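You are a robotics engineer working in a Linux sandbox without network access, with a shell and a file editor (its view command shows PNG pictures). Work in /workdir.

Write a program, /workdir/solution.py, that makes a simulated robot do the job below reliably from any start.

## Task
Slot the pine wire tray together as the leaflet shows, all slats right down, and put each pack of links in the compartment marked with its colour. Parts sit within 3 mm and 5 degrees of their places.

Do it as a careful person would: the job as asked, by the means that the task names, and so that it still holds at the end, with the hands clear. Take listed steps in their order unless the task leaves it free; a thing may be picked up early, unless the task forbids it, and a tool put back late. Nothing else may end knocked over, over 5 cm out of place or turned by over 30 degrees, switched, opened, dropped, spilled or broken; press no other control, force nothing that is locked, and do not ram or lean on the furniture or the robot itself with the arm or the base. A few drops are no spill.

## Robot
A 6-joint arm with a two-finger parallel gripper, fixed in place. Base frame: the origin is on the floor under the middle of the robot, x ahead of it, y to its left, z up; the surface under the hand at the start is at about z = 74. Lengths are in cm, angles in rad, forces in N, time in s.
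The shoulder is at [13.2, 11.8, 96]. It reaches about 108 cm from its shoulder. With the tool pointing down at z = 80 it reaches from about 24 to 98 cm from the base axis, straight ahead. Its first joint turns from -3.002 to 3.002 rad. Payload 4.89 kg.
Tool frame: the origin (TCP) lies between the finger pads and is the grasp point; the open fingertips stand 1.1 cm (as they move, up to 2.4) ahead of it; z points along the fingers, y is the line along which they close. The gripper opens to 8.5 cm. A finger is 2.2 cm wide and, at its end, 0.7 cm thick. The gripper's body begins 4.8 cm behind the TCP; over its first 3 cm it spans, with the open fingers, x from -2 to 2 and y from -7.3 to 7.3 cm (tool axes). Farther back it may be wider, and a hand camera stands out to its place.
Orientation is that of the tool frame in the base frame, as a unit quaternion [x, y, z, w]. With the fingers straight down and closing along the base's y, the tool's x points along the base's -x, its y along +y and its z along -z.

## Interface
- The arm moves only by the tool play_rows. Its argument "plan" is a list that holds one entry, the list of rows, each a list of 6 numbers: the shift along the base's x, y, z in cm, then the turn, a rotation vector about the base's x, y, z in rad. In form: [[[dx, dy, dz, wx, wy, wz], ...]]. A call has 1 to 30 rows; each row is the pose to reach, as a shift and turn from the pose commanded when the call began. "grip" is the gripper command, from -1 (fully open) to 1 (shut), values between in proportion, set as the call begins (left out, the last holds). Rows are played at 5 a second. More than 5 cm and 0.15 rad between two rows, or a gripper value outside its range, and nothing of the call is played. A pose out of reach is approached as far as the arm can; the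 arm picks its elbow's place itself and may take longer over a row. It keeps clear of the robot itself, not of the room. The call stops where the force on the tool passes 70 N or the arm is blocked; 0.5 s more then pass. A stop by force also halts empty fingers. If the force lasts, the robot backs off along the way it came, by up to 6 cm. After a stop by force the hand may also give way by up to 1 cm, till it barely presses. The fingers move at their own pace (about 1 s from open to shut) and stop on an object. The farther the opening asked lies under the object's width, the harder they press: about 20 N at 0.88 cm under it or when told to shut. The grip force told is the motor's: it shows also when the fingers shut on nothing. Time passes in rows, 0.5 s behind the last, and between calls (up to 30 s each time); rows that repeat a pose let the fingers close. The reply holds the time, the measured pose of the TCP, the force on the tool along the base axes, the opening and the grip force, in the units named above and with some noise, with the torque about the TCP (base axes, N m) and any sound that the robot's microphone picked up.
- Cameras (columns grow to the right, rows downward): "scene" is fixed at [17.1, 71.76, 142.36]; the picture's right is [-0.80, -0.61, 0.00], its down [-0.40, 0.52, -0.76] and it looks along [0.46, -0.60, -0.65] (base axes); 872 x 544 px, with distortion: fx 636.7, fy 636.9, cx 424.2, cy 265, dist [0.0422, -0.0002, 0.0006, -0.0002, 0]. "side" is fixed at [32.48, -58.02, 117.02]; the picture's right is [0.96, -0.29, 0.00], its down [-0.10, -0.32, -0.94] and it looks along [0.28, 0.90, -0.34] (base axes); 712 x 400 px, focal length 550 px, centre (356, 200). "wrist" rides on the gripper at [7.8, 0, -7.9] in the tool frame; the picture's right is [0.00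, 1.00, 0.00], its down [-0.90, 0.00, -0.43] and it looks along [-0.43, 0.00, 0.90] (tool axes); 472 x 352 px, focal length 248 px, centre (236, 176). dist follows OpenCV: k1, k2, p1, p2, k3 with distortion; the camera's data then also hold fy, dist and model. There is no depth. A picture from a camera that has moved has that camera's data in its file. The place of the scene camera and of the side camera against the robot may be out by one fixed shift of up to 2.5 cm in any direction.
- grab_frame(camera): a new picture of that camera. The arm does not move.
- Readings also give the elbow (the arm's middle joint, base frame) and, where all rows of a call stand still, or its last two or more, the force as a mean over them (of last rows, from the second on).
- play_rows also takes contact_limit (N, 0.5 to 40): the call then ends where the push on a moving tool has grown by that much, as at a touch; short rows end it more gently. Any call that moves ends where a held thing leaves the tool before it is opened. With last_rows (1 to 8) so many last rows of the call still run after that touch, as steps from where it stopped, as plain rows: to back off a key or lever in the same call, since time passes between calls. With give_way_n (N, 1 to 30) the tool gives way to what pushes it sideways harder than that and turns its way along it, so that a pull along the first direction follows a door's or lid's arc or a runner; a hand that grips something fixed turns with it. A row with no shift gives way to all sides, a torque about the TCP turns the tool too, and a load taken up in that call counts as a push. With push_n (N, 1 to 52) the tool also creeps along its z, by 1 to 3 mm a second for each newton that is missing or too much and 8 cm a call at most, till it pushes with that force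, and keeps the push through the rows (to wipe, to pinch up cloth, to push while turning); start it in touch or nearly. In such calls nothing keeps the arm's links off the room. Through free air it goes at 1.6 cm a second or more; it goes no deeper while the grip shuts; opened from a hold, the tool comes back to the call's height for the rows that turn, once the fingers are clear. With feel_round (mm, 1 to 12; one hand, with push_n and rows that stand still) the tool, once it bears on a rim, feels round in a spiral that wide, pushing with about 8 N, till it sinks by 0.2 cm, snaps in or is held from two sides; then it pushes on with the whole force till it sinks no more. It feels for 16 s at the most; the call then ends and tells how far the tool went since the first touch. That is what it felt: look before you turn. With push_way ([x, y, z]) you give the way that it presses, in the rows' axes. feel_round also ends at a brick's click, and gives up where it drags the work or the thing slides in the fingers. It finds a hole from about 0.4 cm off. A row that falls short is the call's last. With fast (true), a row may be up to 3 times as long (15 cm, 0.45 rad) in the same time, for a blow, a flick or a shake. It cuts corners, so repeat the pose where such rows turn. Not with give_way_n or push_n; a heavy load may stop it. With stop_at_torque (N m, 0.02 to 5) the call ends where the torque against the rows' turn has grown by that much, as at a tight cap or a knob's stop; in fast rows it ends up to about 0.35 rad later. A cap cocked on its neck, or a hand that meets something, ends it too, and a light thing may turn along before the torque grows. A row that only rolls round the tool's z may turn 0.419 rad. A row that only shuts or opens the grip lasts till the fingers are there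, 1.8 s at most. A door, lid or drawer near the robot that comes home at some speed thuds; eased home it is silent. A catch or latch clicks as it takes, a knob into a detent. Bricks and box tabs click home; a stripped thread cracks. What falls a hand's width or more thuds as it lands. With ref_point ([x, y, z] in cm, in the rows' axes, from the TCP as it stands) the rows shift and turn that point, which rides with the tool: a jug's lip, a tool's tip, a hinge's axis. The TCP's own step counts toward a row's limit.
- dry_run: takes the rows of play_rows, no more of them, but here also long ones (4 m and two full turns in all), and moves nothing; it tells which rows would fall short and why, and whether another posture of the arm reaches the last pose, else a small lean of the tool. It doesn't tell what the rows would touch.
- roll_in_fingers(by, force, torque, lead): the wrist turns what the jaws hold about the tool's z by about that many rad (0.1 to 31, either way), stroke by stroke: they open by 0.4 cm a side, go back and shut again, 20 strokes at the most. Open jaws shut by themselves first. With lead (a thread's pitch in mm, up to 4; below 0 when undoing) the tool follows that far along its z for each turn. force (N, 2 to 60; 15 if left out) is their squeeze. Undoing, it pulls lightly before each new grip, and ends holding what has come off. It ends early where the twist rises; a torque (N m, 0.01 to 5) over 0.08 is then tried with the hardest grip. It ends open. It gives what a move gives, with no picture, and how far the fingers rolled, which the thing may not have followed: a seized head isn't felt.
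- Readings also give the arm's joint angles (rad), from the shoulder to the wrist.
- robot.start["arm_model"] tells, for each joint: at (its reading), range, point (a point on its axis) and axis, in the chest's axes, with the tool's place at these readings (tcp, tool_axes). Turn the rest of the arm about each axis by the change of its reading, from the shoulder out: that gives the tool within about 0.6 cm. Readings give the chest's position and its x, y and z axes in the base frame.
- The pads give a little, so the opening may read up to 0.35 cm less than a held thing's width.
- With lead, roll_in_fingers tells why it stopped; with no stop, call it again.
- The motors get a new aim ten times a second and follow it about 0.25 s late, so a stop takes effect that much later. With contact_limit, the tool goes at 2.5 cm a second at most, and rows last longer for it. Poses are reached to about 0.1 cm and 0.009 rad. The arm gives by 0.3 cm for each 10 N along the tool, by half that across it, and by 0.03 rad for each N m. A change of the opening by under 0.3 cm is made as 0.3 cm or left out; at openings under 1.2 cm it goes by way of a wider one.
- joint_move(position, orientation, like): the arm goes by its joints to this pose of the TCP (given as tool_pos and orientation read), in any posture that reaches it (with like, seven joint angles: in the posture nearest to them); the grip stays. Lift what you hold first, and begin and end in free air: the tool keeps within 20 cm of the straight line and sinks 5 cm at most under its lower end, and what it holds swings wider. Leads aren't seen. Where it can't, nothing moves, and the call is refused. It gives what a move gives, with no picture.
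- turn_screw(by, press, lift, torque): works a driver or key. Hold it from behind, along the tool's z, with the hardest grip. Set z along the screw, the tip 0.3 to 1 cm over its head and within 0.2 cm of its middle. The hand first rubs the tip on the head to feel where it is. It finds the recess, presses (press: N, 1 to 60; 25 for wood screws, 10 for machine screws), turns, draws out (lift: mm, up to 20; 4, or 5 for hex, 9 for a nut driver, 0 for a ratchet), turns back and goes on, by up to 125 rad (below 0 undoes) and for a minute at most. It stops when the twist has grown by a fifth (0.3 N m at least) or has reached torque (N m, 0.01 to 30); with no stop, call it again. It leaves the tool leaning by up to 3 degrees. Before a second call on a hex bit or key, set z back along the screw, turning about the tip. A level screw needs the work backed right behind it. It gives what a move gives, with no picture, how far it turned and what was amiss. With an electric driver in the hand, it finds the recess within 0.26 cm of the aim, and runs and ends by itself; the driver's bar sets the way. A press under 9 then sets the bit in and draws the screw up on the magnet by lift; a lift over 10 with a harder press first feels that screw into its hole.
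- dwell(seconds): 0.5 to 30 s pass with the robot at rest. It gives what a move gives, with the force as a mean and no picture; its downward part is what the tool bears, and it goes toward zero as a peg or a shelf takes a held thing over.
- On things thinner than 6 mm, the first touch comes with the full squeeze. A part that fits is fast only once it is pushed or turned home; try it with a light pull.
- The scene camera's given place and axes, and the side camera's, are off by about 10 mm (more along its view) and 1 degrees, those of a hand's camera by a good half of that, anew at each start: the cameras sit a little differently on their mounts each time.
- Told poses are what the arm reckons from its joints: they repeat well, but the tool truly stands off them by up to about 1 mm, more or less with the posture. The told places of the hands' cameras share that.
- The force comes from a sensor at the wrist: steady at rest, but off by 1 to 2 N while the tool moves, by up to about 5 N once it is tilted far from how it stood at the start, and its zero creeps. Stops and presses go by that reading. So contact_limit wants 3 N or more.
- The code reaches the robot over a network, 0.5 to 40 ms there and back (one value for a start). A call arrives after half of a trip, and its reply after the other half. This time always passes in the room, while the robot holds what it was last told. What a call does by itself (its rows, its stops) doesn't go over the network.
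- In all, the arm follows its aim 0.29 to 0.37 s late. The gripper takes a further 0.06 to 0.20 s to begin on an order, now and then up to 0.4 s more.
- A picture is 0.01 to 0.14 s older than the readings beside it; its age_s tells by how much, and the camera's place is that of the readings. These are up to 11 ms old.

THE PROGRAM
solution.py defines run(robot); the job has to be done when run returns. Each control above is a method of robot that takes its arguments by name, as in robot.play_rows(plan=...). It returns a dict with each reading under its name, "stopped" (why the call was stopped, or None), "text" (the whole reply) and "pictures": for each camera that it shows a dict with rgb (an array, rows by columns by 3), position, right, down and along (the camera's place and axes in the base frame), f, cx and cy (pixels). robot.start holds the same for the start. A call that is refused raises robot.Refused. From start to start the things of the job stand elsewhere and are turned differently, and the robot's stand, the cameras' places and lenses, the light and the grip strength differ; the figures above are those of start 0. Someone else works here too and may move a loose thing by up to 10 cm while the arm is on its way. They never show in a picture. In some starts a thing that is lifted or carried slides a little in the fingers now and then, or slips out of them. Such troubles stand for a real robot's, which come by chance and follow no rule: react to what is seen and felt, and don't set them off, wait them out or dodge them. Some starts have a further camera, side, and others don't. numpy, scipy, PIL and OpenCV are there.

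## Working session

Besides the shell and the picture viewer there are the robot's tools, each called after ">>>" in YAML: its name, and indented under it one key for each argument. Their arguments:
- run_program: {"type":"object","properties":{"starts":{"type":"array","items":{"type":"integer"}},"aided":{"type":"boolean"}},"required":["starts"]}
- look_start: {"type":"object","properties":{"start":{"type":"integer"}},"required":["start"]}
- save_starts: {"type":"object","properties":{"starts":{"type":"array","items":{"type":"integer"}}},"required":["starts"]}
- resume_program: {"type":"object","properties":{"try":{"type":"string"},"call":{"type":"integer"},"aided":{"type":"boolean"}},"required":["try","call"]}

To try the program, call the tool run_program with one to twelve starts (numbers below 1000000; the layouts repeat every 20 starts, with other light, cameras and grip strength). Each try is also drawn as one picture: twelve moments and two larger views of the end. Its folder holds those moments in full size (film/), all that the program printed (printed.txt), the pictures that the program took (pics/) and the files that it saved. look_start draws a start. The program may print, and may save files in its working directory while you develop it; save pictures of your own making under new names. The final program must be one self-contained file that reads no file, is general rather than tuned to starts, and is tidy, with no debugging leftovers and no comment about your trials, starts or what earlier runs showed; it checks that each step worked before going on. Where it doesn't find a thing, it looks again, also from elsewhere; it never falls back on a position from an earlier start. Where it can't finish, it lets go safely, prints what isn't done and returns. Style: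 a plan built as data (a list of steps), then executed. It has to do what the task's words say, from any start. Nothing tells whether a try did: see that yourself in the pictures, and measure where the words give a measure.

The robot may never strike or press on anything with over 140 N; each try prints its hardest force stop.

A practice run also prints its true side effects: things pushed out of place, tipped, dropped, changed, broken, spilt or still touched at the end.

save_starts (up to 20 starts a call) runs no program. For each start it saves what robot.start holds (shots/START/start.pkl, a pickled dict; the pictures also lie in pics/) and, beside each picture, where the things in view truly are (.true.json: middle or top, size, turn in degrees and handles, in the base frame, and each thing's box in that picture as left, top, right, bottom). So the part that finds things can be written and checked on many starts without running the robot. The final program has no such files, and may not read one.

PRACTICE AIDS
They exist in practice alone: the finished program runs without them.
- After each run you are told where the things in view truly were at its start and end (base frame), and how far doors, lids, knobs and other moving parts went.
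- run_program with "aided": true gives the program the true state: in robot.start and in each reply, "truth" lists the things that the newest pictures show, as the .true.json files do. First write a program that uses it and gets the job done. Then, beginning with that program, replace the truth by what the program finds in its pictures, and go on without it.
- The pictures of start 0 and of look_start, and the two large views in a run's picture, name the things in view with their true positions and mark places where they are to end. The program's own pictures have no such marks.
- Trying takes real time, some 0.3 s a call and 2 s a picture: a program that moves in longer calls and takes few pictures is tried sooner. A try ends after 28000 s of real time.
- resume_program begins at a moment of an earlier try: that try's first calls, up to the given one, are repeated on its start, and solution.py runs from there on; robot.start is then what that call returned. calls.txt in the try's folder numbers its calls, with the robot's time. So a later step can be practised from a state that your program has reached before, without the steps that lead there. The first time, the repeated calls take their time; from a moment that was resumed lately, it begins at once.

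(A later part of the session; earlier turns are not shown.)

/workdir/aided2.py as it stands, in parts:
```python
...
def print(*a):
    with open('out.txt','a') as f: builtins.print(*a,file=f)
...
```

```bash
cd /workdir && sed -n 60,225p runs/010_start13/out.txt | cut -c1-210
```

```text
   = fit_edges (<75.32 14.88 77.86|-88.9 0.0 0.0> 0.33)
   = fit_edges (<77.96 -5.80 77.86|0.2 0.0 0.0> 0.25)
   = fit_edges (<66.89 17.21 77.86|-89.8 0.0 0.0> 0.21)
   = fit_edges (<83.75 18.10 77.86|-90.0 0.0 0.0> 0.39)
   = fit_edges (<77.71 -9.69 77.86|0.2 0.0 0.0> 0.18)
   = fit_edges (<73.50 40.32 79.26|1.3 0.0 0.0> 0.24)
   = fit_edges (<73.91 36.21 79.26|0.2 0.0 0.0> 0.27)
   = fit_edges (<82.64 18.59 79.26|-91.1 0.0 0.0> 0.35)
   = fit_edges (<68.48 17.58 79.26|88.5 0.0 0.0> 0.17)
   = fit_edges (<69.47 -9.25 79.26|-0.1 0.0 0.0> 0.18)
   = fit_edges (<69.48 -2.44 79.26|0.1 0.0 0.0> 0.20)
   = fit_edges (<66.28 17.74 79.26|-88.8 0.0 0.0> 0.14)
   = fit_edges (<52.55 -8.25 79.26|-90.0 0.0 0.0> 0.32)
   = fit_edges (<76.51 24.03 79.26|88.6 0.0 0.0> 0.21)
   = fit_edges (<69.51 -6.16 79.26|0.2 0.0 0.0> 0.17)
   = fit_edges (<74.52 -1.97 77.46|0.2 0.0 0.0> 1.00)
   = fit_edges (<74.54 -5.98 77.46|0.1 0.0 0.0> 1.00)
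   = fit_edges (<74.55 -9.98 77.46|0.2 0.0 0.0> 1.00)
   = fit_edges (<74.51 -13.99 77.46|0.1 0.0 0.0> 1.00)
   = fit_edges (<80.35 35.91 77.46|0.1 0.0 0.0> 0.40)
   = fit_edges (<79.94 40.65 77.46|-0.8 0.0 0.0> 0.42)
   = fit_edges (<80.32 45.25 77.46|-0.9 0.0 0.0> 0.40)
   = fit_edges (<69.24 36.06 77.46|0.4 0.0 0.0> 0.35)
   = fit_edges (<69.07 13.13 77.46|-90.1 0.0 0.0> 0.56)
   = fit_edges (<84.10 10.47 77.46|88.2 0.0 0.0> 0.39)
   = fit_edges (<72.27 40.38 78.86|0.2 0.0 0.0> 0.41)
   = fit_edges (<73.86 -6.08 78.86|0.1 0.0 0.0> 0.30)
   = fit_edges (<73.57 -2.26 78.86|0.2 0.0 0.0> 0.33)
   = fit_edges (<73.87 -9.52 78.86|0.1 0.0 0.0> 0.29)
   = fit_edges (<72.30 35.99 78.86|0.3 0.0 0.0> 0.45)
   = fit_edges (<60.83 40.33 78.86|0.3 0.0 0.0> 0.27)
   = fit_edges (<60.81 35.95 78.86|0.1 0.0 0.0> 0.19)
   = fit_edges (<52.55 -0.11 78.86|-90.0 0.0 0.0> 0.38)
   = fit_edges (<83.19 19.36 78.86|88.5 0.0 0.0> 0.35)
   = fit_edges (<68.31 16.10 78.86|-89.8 0.0 0.0> 0.46)
   = fit_pack red (<62.48 13.53 76.08|-0.6 -0.4 0.0> 0.98)
   = fit_pack yellow (<62.55 8.54 75.94|-0.6 -3.6 -0.0> 0.90)
   = fit_pack green (<55.52 4.18 75.00|-68.5 13.2 0.0> 0.78)
   = fit_pack blue (<64.70 30.80 76.09|-87.0 7.7 0.1> 0.76)
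   = fit_pack black (<62.58 18.51 76.08|-1.3 -6.3 0.1> 0.76)
   = fit_pack white (<62.43 23.49 76.22|-0.3 1.0 0.0> 0.93)
   loose ['(long slat <74.46 40.52 77.86|0.2 0.0 0.0>)', '(long slat <74.47 36.02 77.86|0.2 0.0 0.0>)', '(long slat <74.46 45.02 77.86|0.2 0.0 0.0>)', '(short slat <74.52 -1.97 77.46|0.2 0.0 0.0>)', '(short sla
   packs {red:<62.48 13.53 76.08|-0.6 -0.4 0.0> yellow:<62.55 8.54 75.94|-0.6 -3.6 -0.0> green:<55.52 4.18 75.00|-68.5 13.2 0.0> blue:<64.70 30.80 76.09|-87.0 7.7 0.1> black:<62.58 18.51 76.08|-1.3 -6.3 0.1> wh
>> slot_slat long slat <7.60 0.00 2.10|90.0 0.0 0.0>
>> locate_slat long slat
      #32 t=69.2 <74.44 35.94 88.86|0.2 -0.1 -0.0> F[0.5, 0.4, -0.3] M[-0.04, 0.05, 0.01] w8.52 {'grip': -1.0} 
      #33 pic 13 wrist TRUTH long notched slat [74.5, 36.0, 77.9] yaw 0.0 tilt 0 inhand [  0.04   0.06 -10.96]
   = fit_edges (<74.42 35.99 77.86|0.1 0.0 0.0> 0.96)
   = locate_slat <74.42 35.99 77.86|0.1 0.0 0.0>
>> choose_grasp <74.42 35.99 77.86|0.1 0.0 0.0> (..) <7.60 0.00 2.10|90.0 0.0 0.0>
   = choose_grasp (0.00 (<0.00 0.00 -2.00|0.0 0.0 0.0> 0.60 1.80) <74.42 35.99 79.86|0.1 0.0 0.0> <7.60 0.00 2.10|-90.0 0.0 0.0>)
>> pick <74.42 35.99 79.86|0.1 0.0 0.0> (<0.00 0.00 -2.00|0.0 0.0 0.0> 0.60 1.80) long slat
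      #34 t=70.6 <74.41 35.94 87.32|0.2 0.0 0.0> F[0.0, 0.2, 0.3] M[-0.01, -0.01, 0.01] w1.84 {'grip': 0.58} 
      #35 t=72.0 <74.41 35.93 84.35|0.2 0.0 0.0> F[0.4, 0.0, 0.5] M[0.01, 0.06, 0.01] w1.84 {} 
      #36 t=74.7 <74.44 35.96 79.91|0.2 0.0 0.0> F[0.3, 0.3, 0.5] M[-0.03, 0.04, 0.01] w1.84 {'contact_limit': 7} 
      #37 t=76.0 <74.42 36.05 79.82|0.2 0.0 0.0> F[0.4, 0.2, 0.2] M[-0.02, 0.05, 0.01] w1.84 {} 
      #38 t=78.2 <74.41 36.05 79.83|0.2 0.0 0.0> F[0.0, -0.1, 0.6] M[0.02, 0.0, 0.0] w0.6 {'grip': 1.0} 
      #39 pic 14 wrist TRUTH long notched slat [74.5, 36.0, 77.9] yaw 0.0 tilt 0 inhand [ 0.09 -0.05 -1.93]
      #40 t=79.5 <74.38 36.03 82.29|0.2 0.0 0.0> F[0.7, -0.3, -0.8] M[0.05, 0.09, -0.02] w0.6 {} 
      #41 t=80.8 <74.38 36.04 87.28|0.2 0.0 0.0> F[0.7, 0.1, -0.6] M[0.0, 0.08, 0.0] w0.6 {} 
      #42 t=84.4 <85.58 16.03 87.29|-89.8 0.1 -0.2> F[0.3, 0.2, -0.3] M[-0.02, 0.05, 0.01] w0.6 {} 
>> slat_in_hand long slat <0.00 0.00 -2.00|0.0 0.0 0.0>
      #43 pic 15 wrist TRUTH long notched slat [85.6, 16.0, 85.4] yaw -90.0 tilt 0 inhand [ 0.03  0.03 -1.89]
   = fit_edges (<85.54 15.92 85.29|-89.8 0.1 -0.2> 0.39)
   = fit_edges (<78.00 16.00 76.36|0.1 0.0 0.0> 0.84)
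   = slat_in_hand <0.00 0.00 -2.00|0.0 0.0 0.0>
      #44 t=87.8 <85.59 16.08 81.61|-89.8 0.1 -0.2> F[0.2, -0.1, 0.2] M[0.02, 0.01, 0.01] w0.6 {'contact_limit': 7} 
>> slat_in_hand long slat <0.00 0.00 -2.00|0.0 0.0 0.0>
      #45 pic 16 wrist TRUTH long notched slat [85.6, 16.0, 79.7] yaw -90.0 tilt 0 inhand [ 0.08  0.02 -1.91]
   = fit_edges (<85.54 15.96 79.61|-89.8 0.1 -0.2> 0.59)
   = fit_edges (<77.97 16.02 76.36|0.2 0.0 0.0> 0.72)
   = slat_in_hand <0.00 0.00 -2.00|0.0 0.0 0.0>
      #46 t=89.1 <85.49 15.96 81.60|-89.8 -0.3 0.3> F[0.0, 0.3, -0.2] M[-0.03, 0.0, 0.0] w0.6 {} 
      #47 t=91.2 <85.56 16.10 80.69|-89.8 -0.4 0.4> F[-1.2, 2.6, 9.7] M[-0.09, 0.11, -0.02] w0.6 {'contact_limit': 15} 
!! slot_slat the long slat did not go into its slot
>> recover
>> set_down
      #48 t=94.2 <85.54 15.98 87.35|-89.8 -0.2 0.3> F[0.6, -0.3, -0.9] M[0.05, 0.09, -0.01] w0.6 {} 
      #49 t=97.8 <76.58 33.94 87.35|-0.5 -0.2 0.1> F[0.6, -0.3, -0.2] M[0.05, 0.06, 0.01] w0.6 {} 
      #50 t=100.9 <76.59 33.95 81.85|-0.5 -0.2 0.1> F[0.3, 0.2, 0.2] M[-0.02, 0.03, 0.01] w0.6 {'contact_limit': 7} 
      #51 t=104.2 <76.64 33.92 79.76|-0.5 0.2 0.1> F[0.5, 0.1, 1.7] M[-0.02, 0.22, 0.01] w0.6 {'contact_limit': 4} stopped in row 13: the force on the tool changed by as much 
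>> release 1.80
      #52 t=106.2 <76.64 33.92 79.77|-0.5 0.2 0.1> F[0.5, 0.4, 0.2] M[-0.05, 0.06, 0.01] w1.8 {'grip': 0.58} 
      #53 t=107.5 <76.66 33.92 84.00|-0.5 0.1 0.1> F[0.4, -0.3, -0.1] M[0.06, 0.06, -0.02] w1.8 {} 
      #54 t=108.5 <76.65 33.95 87.45|-0.5 0.2 0.1> F[0.0, 0.3, -0.5] M[-0.04, -0.01, -0.01] w1.8 {} 
>> slot_slat long slat <7.60 0.00 2.10|90.0 0.0 0.0>
>> locate_slat long slat
      #55 t=109.8 <76.64 34.04 88.96|0.0 0.1 0.1> F[0.3, 0.5, -0.4] M[-0.06, 0.04, -0.01] w8.48 {'grip': -1.0} 
      #56 pic 17 wrist TRUTH long notched slat [76.7, 33.9, 77.9] yaw -1.0 tilt 0 inhand [  0.08  -0.16 -11.06]
   = fit_edges (<76.66 33.91 77.86|-0.4 0.0 0.0> 0.95)
   = locate_slat <76.66 33.91 77.86|-0.4 0.0 0.0>
>> choose_grasp <76.66 33.91 77.86|-0.4 0.0 0.0> (..) <7.60 0.00 2.10|90.0 0.0 0.0>
   = choose_grasp (0.00 (<0.00 0.00 -2.00|0.0 0.0 0.0> 0.60 1.80) <76.66 33.91 79.86|-0.4 0.0 0.0> <7.60 0.00 2.10|-90.0 0.0 0.0>)
>> pick <76.66 33.91 79.86|-0.4 0.0 0.0> (<0.00 0.00 -2.00|0.0 0.0 0.0> 0.60 1.80) long slat
      #57 t=111.2 <76.69 33.94 87.39|-0.6 0.2 0.1> F[0.0, 0.0, 0.2] M[0.04, -0.01, 0.0] w1.8 {'grip': 0.58} 
      #58 t=112.7 <76.66 33.93 84.41|-0.6 0.2 0.1> F[0.4, 0.2, 0.5] M[-0.01, 0.05, 0.01] w1.8 {} 
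      #59 t=115.3 <76.69 33.93 79.89|-0.6 0.2 0.1> F[-0.1, -0.1, 0.2] M[0.04, -0.02, 0.0] w1.8 {'contact_limit': 7} 
      #60 t=116.6 <76.67 33.93 79.89|-0.2 -0.2 -0.2> F[0.6, 0.0, 0.6] M[0.0, 0.08, 0.0] w1.8 {} 
      #61 t=118.6 <76.67 33.93 79.89|-0.2 -0.2 -0.2> F[0.4, -0.1, 0.4] M[0.02, 0.05, 0.01] w0.6 {'grip': 1.0} 
      #62 pic 18 wrist TRUTH long notched slat [76.7, 33.9, 77.9] yaw 0.0 tilt 0 inhand [ 0.02 -0.02 -1.99]
      #63 t=119.9 <76.65 33.94 82.39|-0.2 -0.2 -0.2> F[0.9, -0.2, -0.5] M[0.04, 0.1, -0.01] w0.6 {} 
      #64 t=121.2 <76.67 33.90 87.39|-0.2 -0.2 -0.2> F[0.4, 0.2, -0.5] M[0.0, 0.06, -0.01] w0.6 {} 
      #65 t=124.8 <85.51 16.01 87.40|-89.5 -0.2 -0.3> F[0.1, 0.1, 0.0] M[0.0, 0.0, -0.01] w0.6 {} 
>> slat_in_hand long slat <0.00 0.00 -2.00|0.0 0.0 0.0>
      #66 pic 19 wrist TRUTH long notched slat [85.5, 16.0, 85.4] yaw -89.0 tilt 0 inhand [ 0.  0. -2.]
   = fit_edges (<85.44 16.06 85.40|-89.5 -0.2 -0.3> 0.56)
   = fit_edges (<77.96 16.00 76.36|0.1 0.0 0.0> 0.84)
   = slat_in_hand <0.00 0.00 -2.00|0.0 0.0 0.0>
      #67 t=128.3 <85.55 16.00 81.68|-89.5 -0.2 -0.3> F[0.4, -0.2, -0.3] M[0.05, 0.05, 0.01] w0.6 {'contact_limit': 7} 
>> slat_in_hand long slat <0.00 0.00 -2.00|0.0 0.0 0.0>
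      #68 pic 20 wrist TRUTH long notched slat [85.5, 16.0, 79.2] yaw -89.0 tilt 0 inhand [-0.01 -0.04 -2.48]
   = fit_edges (<85.49 16.14 79.68|-89.5 -0.2 -0.3> 0.50)
   = fit_edges (<77.95 15.97 76.36|0.1 0.0 0.0> 0.73)
   = slat_in_hand <0.00 0.00 -2.00|0.0 0.0 0.0>
      #69 t=129.6 <85.53 16.02 81.56|-90.0 0.0 0.2> F[0.5, 0.2, -0.2] M[-0.02, 0.05, 0.02] w0.6 {} 
      #70 t=131.6 <85.58 16.01 80.99|-90.0 -0.2 0.2> F[0.5, 0.1, 1.1] M[-0.07, 0.03, 0.0] w0.6 {'contact_limit': 15} stopped in row 7: the force on the tool changed by as much a
!! slot_slat the long slat did not go into its slot
>> recover
>> set_down
      #71 t=134.3 <85.56 16.02 87.32|-90.0 -0.1 0.2> F[0.6, 0.5, -0.6] M[-0.06, 0.08, -0.01] w0.6 {} 
      #72 t=137.9 <76.66 34.02 87.35|-0.1 -0.2 0.0> F[0.7, 0.2, -0.6] M[-0.01, 0.09, 0.0] w0.6 {} 
      #73 t=141.0 <76.68 34.01 81.85|-0.1 -0.2 0.0> F[0.1, 0.5, -0.4] M[-0.05, 0.0, 0.0] w0.6 {'contact_limit': 7} 
      #74 t=143.6 <76.66 34.01 80.41|-0.1 -0.2 0.0> F[1.1, 0.2, 1.3] M[-0.02, 0.22, 0.02] w0.6 {'contact_limit': 4} stopped in row 10: the force on the tool changed by as much 
>> release 1.80
      #75 t=145.6 <76.66 34.01 80.41|-0.1 -0.2 0.0> F[0.9, 0.2, 0.1] M[0.0, 0.12, 0.01] w1.8 {'grip': 0.58} 
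      #76 t=146.9 <76.62 34.02 84.61|-0.1 0.0 0.0> F[0.1, -0.3, 0.2] M[0.07, 0.01, -0.01] w1.8 {} 
      #77 t=147.9 <76.65 34.01 87.37|-0.1 0.1 -0.0> F[0.6, -0.4, 0.3] M[0.08, 0.07, -0.01] w1.8 {} 
>> slot_slat long slat <7.60 0.00 2.10|90.0 0.0 0.0>
>> locate_slat long slat
      #78 t=149.2 <76.66 34.03 88.87|-0.1 0.1 -0.0> F[0.3, -0.1, -0.6] M[0.03, 0.03, -0.01] w8.52 {'grip': -1.0} 
      #79 pic 21 wrist TRUTH long notched slat [76.7, 34.0, 77.9] yaw 0.0 tilt 0 inhand [  0.06  -0.03 -10.97]
   = fit_edges (<76.65 33.97 77.86|0.0 0.0 0.0> 0.93)
   = locate_slat <76.65 33.97 77.86|0.0 0.0 0.0>
>> choose_grasp <76.65 33.97 77.86|0.0 0.0 0.0> (..) <7.60 0.00 2.10|90.0 0.0 0.0>
   = choose_grasp (0.00 (<0.00 0.00 -2.00|0.0 0.0 0.0> 0.60 1.80) <76.65 33.97 79.86|0.0 0.0 0.0> <7.60 0.00 2.10|-90.0 0.0 0.0>)
>> pick <76.65 33.97 79.86|0.0 0.0 0.0> (<0.00 0.00 -2.00|0.0 0.0 0.0> 0.60 1.80) long slat
      #80 t=151.2 <76.66 34.01 87.37|-0.1 0.1 -0.0> F[1.0, 0.3, 0.6] M[-0.03, 0.11, -0.01] w1.84 {'grip': 0.58} 
      #81 t=152.7 <76.63 34.01 84.33|-0.1 0.2 -0.0> F[0.5, 0.3, 0.6] M[-0.03, 0.06, 0.02] w1.8 {} 
      #82 t=155.4 <76.60 34.00 79.86|-0.1 0.2 -0.0> F[0.7, 1.0, 0.8] M[-0.12, 0.09, 0.01] w1.8 {'contact_limit': 7} 
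      #83 t=156.6 <76.71 33.92 79.85|0.3 0.2 0.0> F[0.6, 0.1, 0.0] M[0.02, 0.09, 0.0] w1.84 {} 
      #84 t=158.7 <76.71 33.93 79.84|0.3 0.1 0.0> F[0.4, 0.6, 0.5] M[-0.01, 0.06, -0.03] w0.6 {'grip': 1.0} 
      #85 pic 22 wrist TRUTH long notched slat [76.7, 33.9, 77.9] yaw 0.0 tilt 0 inhand [-0.01 -0.03 -1.94]
      #86 t=160.0 <76.73 33.93 82.36|0.3 0.1 0.0> F[1.0, 0.3, -1.2] M[-0.04, 0.14, -0.01] w0.6 {} 
      #87 t=161.2 <76.67 33.92 87.39|0.3 0.2 0.0> F[1.0, -0.2, -0.3] M[0.03, 0.13, -0.02] w0.6 {} 
      #88 t=164.9 <85.56 15.94 87.31|-89.4 0.2 0.0> F[0.3, 0.3, -0.9] M[-0.04, 0.04, -0.01] w0.6 {} 
>> slat_in_hand long slat <0.00 0.00 -2.00|0.0 0.0 0.0>
      #89 pic 23 wrist TRUTH long notched slat [85.6, 16.0, 85.4] yaw -89.0 tilt 0 inhand [-0.05  0.04 -1.91]
   = fit_edges (<85.57 16.02 85.31|-89.4 0.2 0.0> 0.36)
   = fit_edges (<78.01 15.98 76.36|0.2 0.0 0.0> 0.84)
   = slat_in_hand <0.00 0.00 -2.00|0.0 0.0 0.0>
      #90 t=168.3 <85.66 15.97 81.65|-89.4 0.2 0.0> F[0.7, 0.5, 0.3] M[-0.06, 0.1, 0.0] w0.6 {'contact_limit': 7} 
>> slat_in_hand long slat <0.00 0.00 -2.00|0.0 0.0 0.0>
      #91 pic 24 wrist TRUTH long notched slat [85.7, 16.0, 79.7] yaw -89.0 tilt 0 inhand [-0.02  0.04 -1.95]
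   = fit_edges (<85.67 16.06 79.65|-89.4 0.2 0.0> 0.69)
   = fit_edges (<77.99 15.99 76.36|0.2 0.0 0.0> 0.73)
   = slat_in_hand <0.00 0.00 -2.00|0.0 0.0 0.0>
      #92 t=169.6 <85.58 16.04 81.53|-89.8 -0.3 0.2> F[0.8, 0.2, 0.4] M[-0.01, 0.1, 0.0] w0.6 {} 
      #93 t=171.7 <85.57 16.04 80.46|-89.8 -0.0 0.2> F[-0.4, 0.4, 4.4] M[0.09, 0.1, -0.03] w0.6 {'contact_limit': 15} 
>> release 1.60
      #94 t=174.0 <85.57 16.04 80.46|-89.8 -0.0 0.2> F[0.6, 0.7, 0.8] M[-0.08, 0.07, -0.01] w1.6 {'grip': 0.62} 
      #95 t=175.2 <85.56 16.04 84.39|-89.8 -0.0 0.2> F[0.6, 0.0, -0.2] M[0.01, 0.08, 0.01] w1.6 {} 
      #96 t=177.3 <85.56 16.05 84.40|-89.8 -0.0 0.2> F[0.8, 0.0, -0.3] M[0.02, 0.12, 0.0] w0.0 {'grip': 1.0} 
>> feel_height <85.59 16.01 84.41|-89.8 0.0 0.0> 2 10
      #97 t=179.2 <85.65 16.03 83.78|-89.8 -0.0 0.2> F[0.2, 0.1, 1.6] M[-0.01, 0.02, -0.01] w0.0 {'contact_limit': 10} stopped in row 7: the force on the tool changed by as much a
      #98 t=180.1 <85.55 16.03 84.42|-89.8 -0.0 0.2> F[0.2, 0.8, 1.0] M[-0.12, 0.01, -0.01] w0.0 {} 
   = feel_height 81.36
```

```bash
cd /workdir && for s in 1 2 3 6 8 12 13 15 17; do echo "=== $s"; grep -B7 "did not go into" runs/010_start$s/out.txt | grep -v "slat_in_hand\|^--\|did not go" | sed 's/TRUTH//; s/notched slat//; s/stopped in row.*/STOP/; s/^ *//' | cut -c1-150; done
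```

```text
=== 1
#89 pic 24 wrist  long  [65.4, 21.0, 79.7] yaw -90.0 tilt 0 inhand [ 0.08 -0.04 -1.89]
= fit_edges (<65.42 21.02 79.59|-89.8 0.4 -0.1> 0.92)
= fit_edges (<73.05 21.01 76.31|0.4 0.0 0.0> 0.71)
#90 t=158.7 <65.46 20.95 81.49|-89.8 0.1 0.2> F[0.6, 0.4, -1.4] M[-0.05, 0.08, 0.03] w0.59 {} 
#91 t=160.5 <65.42 21.06 80.73|-89.8 -0.2 0.1> F[0.8, -0.3, 0.4] M[0.13, 0.1, 0.03] w0.59 {'contact_limit': 15} STOP
#112 pic 28 wrist  long  [65.3, 21.1, 79.7] yaw 90.0 tilt 0 inhand [ 0.09  0.03 -1.94]
= fit_edges (<65.33 21.09 79.64|90.3 0.2 0.1> 0.92)
= fit_edges (<73.06 21.07 76.31|-0.2 0.0 0.0> 0.63)
#113 t=198.4 <65.54 21.12 81.43|89.8 -0.2 -0.2> F[0.4, -0.2, -0.5] M[0.03, 0.05, 0.05] w0.59 {} 
#114 t=199.9 <65.50 21.07 81.03|89.8 -0.2 -0.1> F[0.0, 0.6, -0.8] M[-0.06, 0.0, 0.05] w0.59 {'contact_limit': 15} STOP
=== 2
#89 pic 24 wrist  long  [70.4, 31.0, 79.7] yaw 90.0 tilt 0 inhand [ 1.57  0.   -1.99]
= fit_edges (<70.40 30.84 79.69|90.5 0.1 0.1> 0.98)
= fit_edges (<77.93 31.04 76.30|0.4 0.0 0.0> 0.83)
#90 t=160.4 <70.39 29.57 81.47|90.5 0.1 0.1> F[0.7, -0.2, -0.1] M[0.02, 0.1, 0.0] w0.59 {} 
#91 t=162.5 <70.36 29.42 80.76|90.2 -0.4 -0.2> F[0.3, -0.2, 1.5] M[-0.03, 0.0, -0.04] w0.59 {'contact_limit': 15} STOP
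=== 3
#45 pic 16 wrist  long  [80.6, 20.9, 79.7] yaw -90.0 tilt 0 inhand [ 0.05  0.08 -1.94]
= fit_edges (<80.53 20.84 79.64|-90.0 -0.1 0.1> 1.00)
= fit_edges (<72.97 20.92 76.38|0.3 0.0 0.0> 0.77)
#46 t=88.7 <80.52 20.95 81.62|-89.5 -0.1 0.1> F[0.2, 0.8, -0.4] M[-0.11, 0.03, 0.0] w0.59 {} 
#47 t=90.8 <80.53 21.04 80.68|-89.8 -0.1 0.1> F[-1.5, 3.4, 8.8] M[-0.08, 0.02, -0.07] w0.59 {'contact_limit': 15} 
#112 pic 28 wrist  long  [65.4, 21.0, 79.7] yaw 90.0 tilt 0 inhand [ 0.15 -0.07 -2.01]
= fit_edges (<65.31 20.85 79.71|90.2 0.0 -0.2> 0.89)
= fit_edges (<72.89 20.95 76.38|0.4 0.0 0.0> 0.74)
#113 t=198.2 <65.28 20.91 81.50|90.6 0.3 0.2> F[0.3, 0.2, -0.8] M[-0.05, 0.04, 0.01] w0.59 {} 
#114 t=199.8 <65.26 20.91 81.09|90.6 0.1 0.2> F[0.1, 0.4, 1.2] M[-0.02, 0.07, -0.04] w0.59 {'contact_limit': 15} STOP
=== 6
#45 pic 16 wrist  long  [80.5, 10.9, 79.7] yaw -90.0 tilt 0 inhand [ 0.11  0.02 -1.97]
= fit_edges (<80.50 10.81 79.67|-89.8 -0.2 0.1> 0.59)
= fit_edges (<72.99 10.98 76.36|0.2 0.0 0.0> 0.76)
#46 t=91.2 <80.60 10.91 81.56|-89.8 0.3 0.0> F[0.3, -0.1, -0.3] M[0.03, 0.05, 0.02] w0.6 {} 
#47 t=93.2 <80.62 11.08 80.79|-89.8 -0.2 -0.1> F[-3.9, 2.9, 12.4] M[-0.26, 0.15, -0.03] w0.6 {'contact_limit': 15} 
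#113 pic 32 wrist  long  [80.6, 10.9, 79.8] yaw -89.0 tilt 1 inhand [ 0.04 -0.04 -2.03]
= fit_edges (<80.62 10.93 79.83|-89.5 0.3 -0.2> 0.58)
= fit_edges (<73.00 10.96 76.36|0.1 0.0 0.0> 0.65)
#114 t=216.9 <80.54 10.93 81.69|-90.1 0.4 0.1> F[0.5, -2.4, 5.5] M[0.33, 0.03, 0.0] w0.6 {} 
#115 t=218.7 <80.59 10.94 81.30|-90.0 0.1 0.1> F[0.5, -0.1, 0.4] M[-0.02, -0.03, 0.03] w0.6 {'contact_limit': 15} STOP
=== 8
#133 pic 32 wrist  short  [88.0, 14.6, 84.3] yaw -90.0 tilt 0 inhand [ 1.62 -0.07 -1.91]
= fit_edges (<88.09 14.66 84.30|0.1 -0.1 0.1> 0.56)
= fit_edges (<87.99 26.04 76.38|0.3 0.0 0.0> 0.72)
#134 t=234.0 <86.20 14.64 85.76|0.1 -10.1 0.1> F[0.0, 0.6, -0.9] M[-0.09, -0.01, 0.0] w0.59 {} 
#135 t=238.1 <86.09 14.65 81.84|0.3 -10.4 -0.3> F[-3.0, -0.6, 1.1] M[0.02, 0.05, 0.03] w0.59 {'contact_limit': 15} STOP
=== 12
#67 pic 20 wrist  long  [82.9, 20.8, 79.7] yaw -90.0 tilt 0 inhand [ 0.2  -0.01 -1.9 ]
= fit_edges (<82.89 20.83 79.60|-90.0 0.0 0.2> 0.78)
= fit_edges (<82.95 21.04 76.34|0.1 0.0 0.0> 0.83)
#68 t=124.8 <82.99 21.04 81.59|-90.0 0.0 0.2> F[0.0, 0.2, 0.3] M[-0.03, 0.0, 0.01] w0.59 {} 
#69 t=126.8 <83.00 21.16 80.76|-89.8 -0.3 -0.0> F[-3.2, 2.4, 10.8] M[-0.19, 0.15, 0.03] w0.59 {'contact_limit': 15} 
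=== 13
#45 pic 16 wrist  long  [85.6, 16.0, 79.7] yaw -90.0 tilt 0 inhand [ 0.08  0.02 -1.91]
= fit_edges (<85.54 15.96 79.61|-89.8 0.1 -0.2> 0.59)
= fit_edges (<77.97 16.02 76.36|0.2 0.0 0.0> 0.72)
#46 t=89.1 <85.49 15.96 81.60|-89.8 -0.3 0.3> F[0.0, 0.3, -0.2] M[-0.03, 0.0, 0.0] w0.6 {} 
#47 t=91.2 <85.56 16.10 80.69|-89.8 -0.4 0.4> F[-1.2, 2.6, 9.7] M[-0.09, 0.11, -0.02] w0.6 {'contact_limit': 15} 
#68 pic 20 wrist  long  [85.5, 16.0, 79.2] yaw -89.0 tilt 0 inhand [-0.01 -0.04 -2.48]
= fit_edges (<85.49 16.14 79.68|-89.5 -0.2 -0.3> 0.50)
= fit_edges (<77.95 15.97 76.36|0.1 0.0 0.0> 0.73)
#69 t=129.6 <85.53 16.02 81.56|-90.0 0.0 0.2> F[0.5, 0.2, -0.2] M[-0.02, 0.05, 0.02] w0.6 {} 
#70 t=131.6 <85.58 16.01 80.99|-90.0 -0.2 0.2> F[0.5, 0.1, 1.1] M[-0.07, 0.03, 0.0] w0.6 {'contact_limit': 15} STOP
#135 pic 32 wrist  long  [70.4, 16.0, 79.4] yaw 90.0 tilt 0 inhand [ 0.   -0.04 -2.27]
= fit_edges (<70.42 15.83 79.67|89.8 -0.2 -0.1> 1.00)
= fit_edges (<77.99 16.03 76.36|0.2 0.0 0.0> 0.72)
#136 t=239.3 <70.39 16.00 81.55|90.3 -0.2 -0.1> F[0.8, 0.3, 0.0] M[-0.03, 0.11, 0.0] w0.6 {} 
#137 t=241.4 <70.39 15.99 80.74|90.2 -0.1 -0.1> F[-2.6, 0.3, 11.9] M[-0.02, 0.17, -0.06] w0.6 {'contact_limit': 15} 
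#158 pic 36 wrist  long  [70.5, 15.9, 79.4] yaw 90.0 tilt 0 inhand [-0.08 -0.06 -2.25]
= fit_edges (<70.46 15.68 79.65|90.2 -0.2 -0.3> 0.94)
= fit_edges (<78.00 16.01 76.36|0.2 0.0 0.0> 0.72)
#159 t=279.6 <70.47 15.97 81.53|90.2 -0.0 0.2> F[0.5, 0.4, -0.1] M[-0.05, 0.06, 0.0] w0.6 {} 
#160 t=281.3 <70.42 16.07 81.05|90.2 0.1 0.2> F[0.4, 0.9, 1.7] M[-0.01, 0.0, 0.0] w0.6 {'contact_limit': 15} STOP
=== 15
#78 pic 22 wrist  long  [68.1, 11.0, 79.8] yaw -90.0 tilt 1 inhand [ 0.06  0.06 -1.98]
= fit_edges (<68.09 11.12 79.78|-90.4 0.8 0.2> 0.74)
= fit_edges (<68.02 11.02 76.33|-0.3 0.0 0.0> 0.68)
#79 t=142.1 <68.09 11.00 81.57|-90.4 -0.2 0.0> F[-0.1, 0.6, 2.6] M[0.17, 0.02, 0.05] w0.6 {} 
#80 t=143.6 <68.06 10.97 81.26|-90.4 -0.6 0.1> F[0.7, 0.6, 0.4] M[-0.1, 0.07, 0.06] w0.6 {'contact_limit': 15} STOP
=== 17
#155 pic 36 wrist  short  [67.8, 19.7, 83.4] yaw -90.0 tilt 0 inhand [ 1.26 -0.04 -2.74]
= fit_edges (<67.97 19.71 84.28|0.4 0.1 0.1> 0.36)
= fit_edges (<67.94 15.98 76.37|0.4 0.0 0.0> 0.77)
#156 t=251.9 <66.09 19.74 85.78|0.3 -9.9 0.1> F[0.2, -0.3, -0.2] M[0.08, 0.03, 0.05] w0.6 {} 
#157 t=254.7 <66.10 19.79 83.56|0.3 -10.2 -0.0> F[0.4, -0.5, 0.8] M[0.04, 0.0, 0.03] w0.6 {'contact_limit': 15} STOP
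```

```bash
cd /workdir && cat > an1.py <<'E'
import re,glob
# list in-hand changes between successive pictures while gripping
for f in sorted(glob.glob('runs/010_start*/out.txt')+glob.glob('runs/009_start*/out.txt')):
    w=8;prev=None;t=0
    for l in open(f):
        m=re.search(r' w([\d.]+) ',l)
        if m:
            w=float(m.group(1)); t=re.search(r't=([\d.]+)',l).group(1)
            if "'grip'" in l: prev=None; gt=t
            if 'left the tool' in l: print(f[5:17],'DROP at',t,'grip at',gt,l.strip()[:70])
        m=re.search(r'#(\d+) pic (\d+) wrist TRUTH (.*?) \[.*tilt (\S+) inhand \[(.*)\]',l)
        if m and (0.4<w<0.8 or 2.3<w<2.7):
            v=[float(x) for x in m.group(5).split()]
            if prev and max(abs(a-b) for a,b in zip(v,prev))>0.16: print(f[5:17],m.group(1),m.group(2),m.group(3),prev,'->',v,'tilt',m.group(4),'t',t,'grip',gt)
            elif not prev and w>2 and (abs(v[2]+1.95)>0.2 or abs(v[0])>.2): print(f[5:17],m.group(1),m.group(2),m.group(3),v,'tilt',m.group(4),'t',t,'grip',gt)
            prev=v
E
python an1.py
```

```text
009_start0/o 258 52 green link pack [0.0, 0.04, -1.73] tilt 0 t 436.6 grip 430.1
009_start0/o 281 57 black link pack [0.85, 0.03, -1.93] tilt 0 t 474.8 grip 468.5
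010_start10/ DROP at 84.0 grip at 79.8 #42 t=84.0 <72.83 34.92 87.25|-27.1 0.3 -0.1> F[-0.5, 0.3, -0.1] M[-0.
010_start12/ DROP at 192.5 grip at 189.9 #108 t=192.5 <79.37 50.01 87.33|0.5 0.0 0.0> F[-0.6, 0.6, -0.1] M[-0.0
010_start12/ 168 46 long notched slat [0.2, 0.04, -2.03] -> [0.51, -0.05, -2.5] tilt 1 t 306.9 grip 300.7
010_start13/ 68 20 long notched slat [0.0, 0.0, -2.0] -> [-0.01, -0.04, -2.48] tilt 0 t 128.3 grip 118.6
010_start13/ 133 31 long notched slat [0.06, -0.0, -1.95] -> [0.02, -0.07, -2.24] tilt 0 t 234.6 grip 228.4
010_start13/ 156 35 long notched slat [-0.11, 0.03, -1.96] -> [-0.08, 0.0, -2.26] tilt 0 t 274.9 grip 268.7
010_start13/ 357 75 green link pack [0.9, 0.05, -1.79] tilt 0 t 588.6 grip 582.4
010_start15/ DROP at 84.3 grip at 79.4 #42 t=84.3 <72.18 17.25 87.35|61.6 0.0 0.2> F[-0.1, 1.0, -0.5] M[-0.16
010_start16/ 261 57 red link pack [0.79, 0.04, -1.92] tilt 0 t 428.6 grip 422.2
010_start17/ 153 35 short notched slat [1.51, 0.03, -1.83] -> [1.28, -0.04, -2.74] tilt 0 t 249.0 grip 242.8
010_start2/o 288 63 green link pack [0.07, -0.05, -1.72] tilt 0 t 468.7 grip 462.5
010_start3/o 110 27 long notched slat [0.09, 0.1, -1.97] -> [0.08, -0.07, -1.99] tilt 1 t 193.4 grip 187.3
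010_start5/o 307 67 black link pack [0.86, -0.03, -1.94] tilt 0 t 507.1 grip 501.0
010_start6/o DROP at 125.6 grip at 120.7 #65 t=125.6 <77.35 17.36 87.36|-58.2 -0.0 -0.3> F[-0.2, 0.0, 0.1] M[0.
010_start8/o 247 53 yellow link pack [0.76, -0.03, -1.79] tilt 0 t 428.5 grip 422.8
010_start8/o 270 58 red link pack [0.78, -0.0, -2.0] tilt 0 t 467.4 grip 460.9
```

```bash
cd /workdir && ls runs | tr '\n' ' '; echo; grep -l "left the tool" runs/*/*.txt; for s in 6 10 12 15; do echo "== $s"; grep -B4 -A3 "#.*left the" runs/010_start$s/out.txt | cut -c1-230; done
```

```text
002_start17 003_start0 004_start0 005_start0 005_start1 005_start3 005_start4 006_start10 006_start11 006_start14 006_start15 006_start19 006_start6 006_start7 006_start9 007_start7 008_start7 009_start0 009_start8 010_start1 010_start10 010_start12 010_start13 010_start15 010_start16 010_start17 010_start2 010_start3 010_start5 010_start6 010_start8 
runs/006_start10/out.txt
runs/010_start10/out.txt
runs/010_start10/printed.txt
runs/010_start12/out.txt
runs/010_start12/printed.txt
runs/010_start15/out.txt
runs/010_start15/printed.txt
runs/010_start6/out.txt
runs/010_start6/printed.txt
== 6
      #61 t=120.7 <71.39 29.07 79.86|-0.0 0.1 -0.3> F[-0.1, -0.5, -0.2] M[0.08, 0.0, 0.01] w0.6 {'grip': 1.0} 
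      #62 pic 18 wrist TRUTH long notched slat [71.5, 29.1, 77.9] yaw 0.0 tilt 0 inhand [ 0.11  0.04 -1.96]
      #63 t=122.0 <71.40 29.08 82.38|0.0 0.0 -0.3> F[-0.1, -0.2, -0.5] M[0.04, -0.03, -0.01] w0.6 {} 
      #64 t=123.3 <71.39 29.06 87.40|-0.0 0.1 -0.3> F[-0.2, -0.2, -0.8] M[0.03, -0.02, 0.0] w0.6 {} 
      #65 t=125.6 <77.35 17.36 87.36|-58.2 -0.0 -0.3> F[-0.2, 0.0, 0.1] M[0.0, -0.02, 0.0] w0.0 {} stopped in row 9: the held thing left the tool; the commande
!! slot_slat a move was cut short: stopped in row 9: the held thing left the tool; the commanded pose is now the measured one
>> recover
>> slot_slat long slat <7.60 0.00 2.10|90.0 0.0 0.0>
== 10
      #38 t=79.8 <69.45 41.03 79.70|-0.1 0.0 0.1> F[-0.3, -1.0, 0.1] M[0.03, -0.04, 0.01] w0.6 {'grip': 1.0} 
      #39 pic 14 wrist TRUTH long notched slat [69.5, 41.0, 77.9] yaw 0.0 tilt 0 inhand [ 0.05 -0.03 -1.8 ]
      #40 t=81.2 <69.46 41.03 82.18|-0.1 0.0 0.2> F[-0.3, -0.1, -0.7] M[0.03, -0.05, -0.01] w0.6 {} 
      #41 t=82.5 <69.43 41.05 87.24|-0.1 0.3 -0.1> F[-0.1, 0.2, -1.1] M[-0.01, 0.0, 0.0] w0.6 {} 
      #42 t=84.0 <72.83 34.92 87.25|-27.1 0.3 -0.1> F[-0.5, 0.3, -0.1] M[-0.06, -0.06, 0.0] w0.0 {} stopped in row 5: the held thing left the tool; the commande
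!! slot_slat a move was cut short: stopped in row 5: the held thing left the tool; the commanded pose is now the measured one
>> recover
>> slot_slat long slat <7.60 0.00 2.10|90.0 0.0 0.0>
== 12
      #104 t=187.9 <79.37 50.02 79.84|0.3 0.0 0.0> F[-0.4, 0.1, 0.8] M[-0.02, -0.05, 0.03] w1.78 {} 
      #105 t=189.9 <79.37 50.03 79.83|0.3 0.0 0.0> F[-0.8, 0.5, 1.8] M[-0.01, -0.02, -0.05] w0.59 {'grip': 1.0} 
      #106 pic 26 wrist TRUTH long notched slat [79.5, 50.0, 77.9] yaw 0.0 tilt 0 inhand [ 0.13 -0.03 -1.93]
      #107 t=191.2 <79.35 50.01 82.26|0.5 0.0 0.0> F[0.5, -0.2, -0.1] M[0.02, 0.07, 0.0] w0.59 {} 
      #108 t=192.5 <79.37 50.01 87.33|0.5 0.0 0.0> F[-0.6, 0.6, -0.1] M[-0.08, -0.08, -0.01] w0.0 {} stopped in row 3: the held thing left the tool; the commande
!! slot_slat a move was cut short: stopped in row 3: the held thing left the tool; the commanded pose is now the measured one
>> recover
>> slot_slat long slat <-7.60 0.00 2.10|90.0 0.0 0.0>
== 15
      #38 t=79.4 <64.47 31.01 79.76|-0.2 0.0 0.0> F[0.4, 0.6, -0.4] M[-0.14, 0.07, 0.03] w0.6 {'grip': 1.0} 
      #39 pic 14 wrist TRUTH long notched slat [64.5, 31.0, 77.9] yaw 0.0 tilt 0 inhand [ 0.03 -0.01 -1.86]
      #40 t=80.7 <64.49 31.05 82.30|-0.3 0.0 0.1> F[0.3, 0.2, -1.2] M[-0.05, 0.06, 0.0] w0.6 {} 
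      #41 t=81.9 <64.46 31.03 87.30|-0.3 0.0 0.0> F[1.0, 0.5, -0.9] M[-0.09, 0.14, 0.01] w0.6 {} 
      #42 t=84.3 <72.18 17.25 87.35|61.6 0.0 0.2> F[-0.1, 1.0, -0.5] M[-0.16, 0.01, 0.0] w0.0 {} stopped in row 10: the held thing left the tool; the command
!! slot_slat a move was cut short: stopped in row 10: the held thing left the tool; the commanded pose is now the measured one
>> recover
>> slot_slat long slat <7.60 0.00 2.10|90.0 0.0 0.0>
```

```bash
cd /workdir && cat mont.py; for s in 6 10 12 15; do grep -A25 "#.*left the" runs/010_start$s/out.txt | grep " pic " | head -2 | cut -c1-150; done; cat runs/010_start6/printed.txt
```

```text
import cv2,numpy as np,sys
def mont(ims,cols,out='v/a.png',sc=1):
    ims=[cv2.resize(i,None,fx=sc,fy=sc,interpolation=cv2.INTER_CUBIC) for i in ims]
    h=max(i.shape[0] for i in ims); w=max(i.shape[1] for i in ims)
    ims=[np.pad(i,((0,h-i.shape[0]),(0,w-i.shape[1]),(0,0))) for i in ims]
    while len(ims)%cols: ims.append(ims[0]*0)
    cv2.imwrite(out,np.vstack([np.hstack(ims[i:i+cols]) for i in range(0,len(ims),cols)]))
if __name__=='__main__':
    mont([cv2.imread(f) for f in sys.argv[3:]],int(sys.argv[1]),sc=float(sys.argv[2]))
      #67 pic 19 wrist TRUTH long notched slat [69.5, 35.5, 77.9] yaw 0.0 tilt 0 inhand [  0.1    0.   -10.96]
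      #73 pic 20 wrist TRUTH long notched slat [69.5, 35.5, 77.9] yaw 0.0 tilt 0 inhand [ 0.06  0.06 -1.97]
      #44 pic 15 wrist TRUTH long notched slat [69.5, 45.5, 77.9] yaw 0.0 tilt 0 inhand [  0.07   0.03 -10.84]
      #50 pic 16 wrist TRUTH long notched slat [69.5, 45.5, 77.9] yaw 0.0 tilt 0 inhand [ 0.03 -0.   -1.83]
      #110 pic 27 wrist TRUTH long notched slat [83.0, 21.1, 78.5] yaw 90.0 tilt 0 inhand [  6.04   0.09 -21.9 ]
      #112 pic 28 wrist TRUTH short notched slat [79.5, -1.0, 77.5] yaw -90.0 tilt 0 inhand [  2.6    1.95 -22.84]
      #44 pic 15 wrist TRUTH long notched slat [64.5, 35.5, 77.9] yaw 0.0 tilt 0 inhand [-8.000e-02 -1.000e-02 -1.096e+01]
      #50 pic 16 wrist TRUTH long notched slat [64.5, 35.5, 77.9] yaw 0.0 tilt 0 inhand [-0.07 -0.   -2.02]
slot in the far long slat: the long slat did not go into its slot
slot in the far long slat: a move was cut short: stopped in row 9: the held thing left the tool; the commanded pose is now the measured one
slot in the far long slat: a move was cut short: stopped in row 2: the force on the tool changed by as much as was asked; the commanded pose now lies on the row's line, as far along as the tool got
slot in the far long slat: the long slat did not go into its slot
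Not done: slot in the far long slat; slot in the middle long slat; slot in the near long slat; slot in the left end short slat; slot in the right end short slat; slot in the left inner short slat; slot in the right inner short slat; put in the white pack; put in the yellow pack; put in the red pack; put in the green pack; put in the black pack; put in the blue pack; stand clear
sim t 233.5 pics 33 real 388
```

```bash
cd /workdir && grep -B12 -A12 "left the" runs/006_start10/out.txt | cut -c1-220 | head -50; ls runs/010_start6/film; python mont.py 2 1 runs/010_start{6,10,12,15}/film/$(ls runs/010_start6/film | tail -1) 2>&1 | tail -1
```

```text
long in t=43.4 [-0.  0.  2.] [80.6, 21.0, 78.5] 90.0 0 [75.6, 81.4] F [-2.5, -0.2, 5.6] [-0.13, -0.01, 0.01] w 0.6 40.5 []
long out t=47.2 [ 0.  -0.  10.9] [80.6, 21.0, 78.5] 90.0 0 [75.6, 81.4] F [-0.4, 0.0, -0.5] [-0.01, -0.05, -0.01] w 1.59 0.1 []
long above t=50.7 [ 0.  -0.  13.9] [69.5, 45.5, 77.9] 0.0 0 [75.0, 80.8] F [-0.2, -0.7, -0.5] [0.1, -0.05, -0.02] w 8.53 0.1 []
long grip t=57.9 [-0.   0.   1.9] [69.5, 45.5, 77.9] 0.0 0 [75.0, 80.8] F [-0.3, -0.2, -0.2] [0.04, -0.05, 0.0] w 0.6 40.3 []
long lift t=60.0 [-0.   0.   1.9] [69.5, 45.5, 86.9] 0.0 0 [84.0, 89.8] F [-0.2, 0.5, -0.4] [-0.07, -0.02, -0.01] w 0.6 40.1 []
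long over t=63.7 [-0.   0.   1.9] [73.0, 21.0, 86.9] 90.0 0 [83.9, 89.8] F [-0.6, 0.0, -0.1] [0.02, -0.09, -0.02] w 0.6 41.2 []
long hover t=67.8 [-0.   0.   1.9] [73.0, 21.0, 79.7] 90.0 0 [76.7, 82.6] F [-0.3, -0.4, -0.6] [0.08, -0.05, 0.02] w 0.6 40.9 []
long in t=70.0 [-0.   0.   1.9] [73.0, 21.0, 78.5] 90.0 0 [75.6, 81.4] F [-2.8, -1.1, 5.7] [0.14, 0.05, -0.06] w 0.6 40.7 []
long out t=74.0 [-0.  -0.  10.9] [73.0, 21.0, 78.5] 90.0 0 [75.6, 81.4] F [-0.7, 0.0, -0.5] [0.02, -0.08, 0.0] w 1.59 0.1 []
long above t=77.5 [-0.  -0.  13.9] [69.5, 50.0, 77.9] 0.0 0 [75.0, 80.8] F [-0.3, -0.3, -1.0] [0.05, -0.05, -0.01] w 8.53 0.0 []
long grip t=84.8 [-0.  -0.   1.9] [69.5, 50.0, 77.9] 0.0 0 [75.0, 80.8] F [-0.4, -0.2, -0.2] [0.02, -0.07, -0.01] w 0.6 40.5 []
long lift t=87.0 [-0.  -0.   1.9] [69.5, 50.0, 86.9] 0.0 0 [83.9, 89.8] F [-0.6, -0.5, -1.4] [0.08, -0.07, -0.01] w 0.6 40.9 []
STOP stopped in row 15: the held thing left the tool; the commanded pose is now the measured one
long over t=90.4 [-4.7 -0.7  9.5] [66.1, 25.7, 79.3] 76.0 0 [76.4, 82.2] F [-0.2, -0.1, -0.6] [0.02, 0.0, 0.01] w 0.0 30.5 []
long LOST t=90.4 [-4.7 -0.7  9.5] [66.1, 25.7, 79.3] 76.0 0 [76.4, 82.2] F [-0.2, -0.1, -0.6] [0.02, 0.0, 0.01] w 0.0 30.5 []
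short above t=94.1 [ 0.   0.  13.8] [69.5, 3.0, 77.5] -90.0 0 [75.0, 80.0] F [-0.6, -0.1, -0.8] [0.01, -0.07, 0.0] w 8.53 0.1 []
short grip t=101.4 [-1.8  0.   1.8] [69.5, 3.0, 77.5] -90.0 0 [75.0, 80.0] F [-0.5, -0.5, 0.0] [0.06, -0.08, 0.0] w 0.6 40.5 []
short lift t=103.6 [-1.8 -0.   1.8] [69.4, 3.0, 86.5] -90.0 0 [84.0, 89.0] F [-0.4, -0.1, -1.0] [0.03, -0.06, 0.0] w 0.6 40.6 []
short over t=106.9 [-1.8  0.1  1.7] [72.9, 32.5, 86.5] -90.0 0 [83.9, 89.0] F [0.3, -0.2, -0.7] [0.04, 0.05, 0.01] w 0.6 40.0 []
short hover t=108.9 [-1.9 -0.   1.8] [73.0, 32.4, 84.7] -90.0 0 [82.1, 87.2] F [-0.1, -0.2, 8.0] [0.0, 0.2, 0.02] w 0.6 40.4 []
STOP stopped in row 7: the force on the tool changed by as much as was asked; the commanded pose now lies on the row's line, as far along as the tool got
short in t=110.9 [-1.8 -0.   1.9] [73.1, 32.4, 84.0] -90.0 8 [80.3, 87.7] F [2.3, 0.0, 0.9] [0.03, -0.11, -0.01] w 0.6 40.3 []
short out t=114.1 [-3.1 -0.   6.6] [74.1, 32.4, 83.1] -90.0 18 [78.0, 88.2] F [0.3, -0.3, -0.6] [0.04, 0.03, -0.01] w 1.59 0.1 []
short above t=117.0 [-0.2  0.  13.8] [69.5, -1.0, 77.5] -90.0 0 [75.0, 80.0] F [-0.3, 0.3, -0.4] [-0.04, -0.05, -0.01] w 8.53 0.1 []
short grip t=124.3 [-2.1  0.   1.7] [69.5, -1.0, 77.5] -90.0 0 [75.0, 80.0] F [-0.3, 0.0, -0.3] [0.02, -0.08, -0.01] w 0.6 40.2 []
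00_0s.png
01_13s.png
02_26s.png
03_45s.png
04_77s.png
05_96s.png
06_109s.png
07_130s.png
08_146s.png
09_172s.png
10_207s.png
11_234s.png
```

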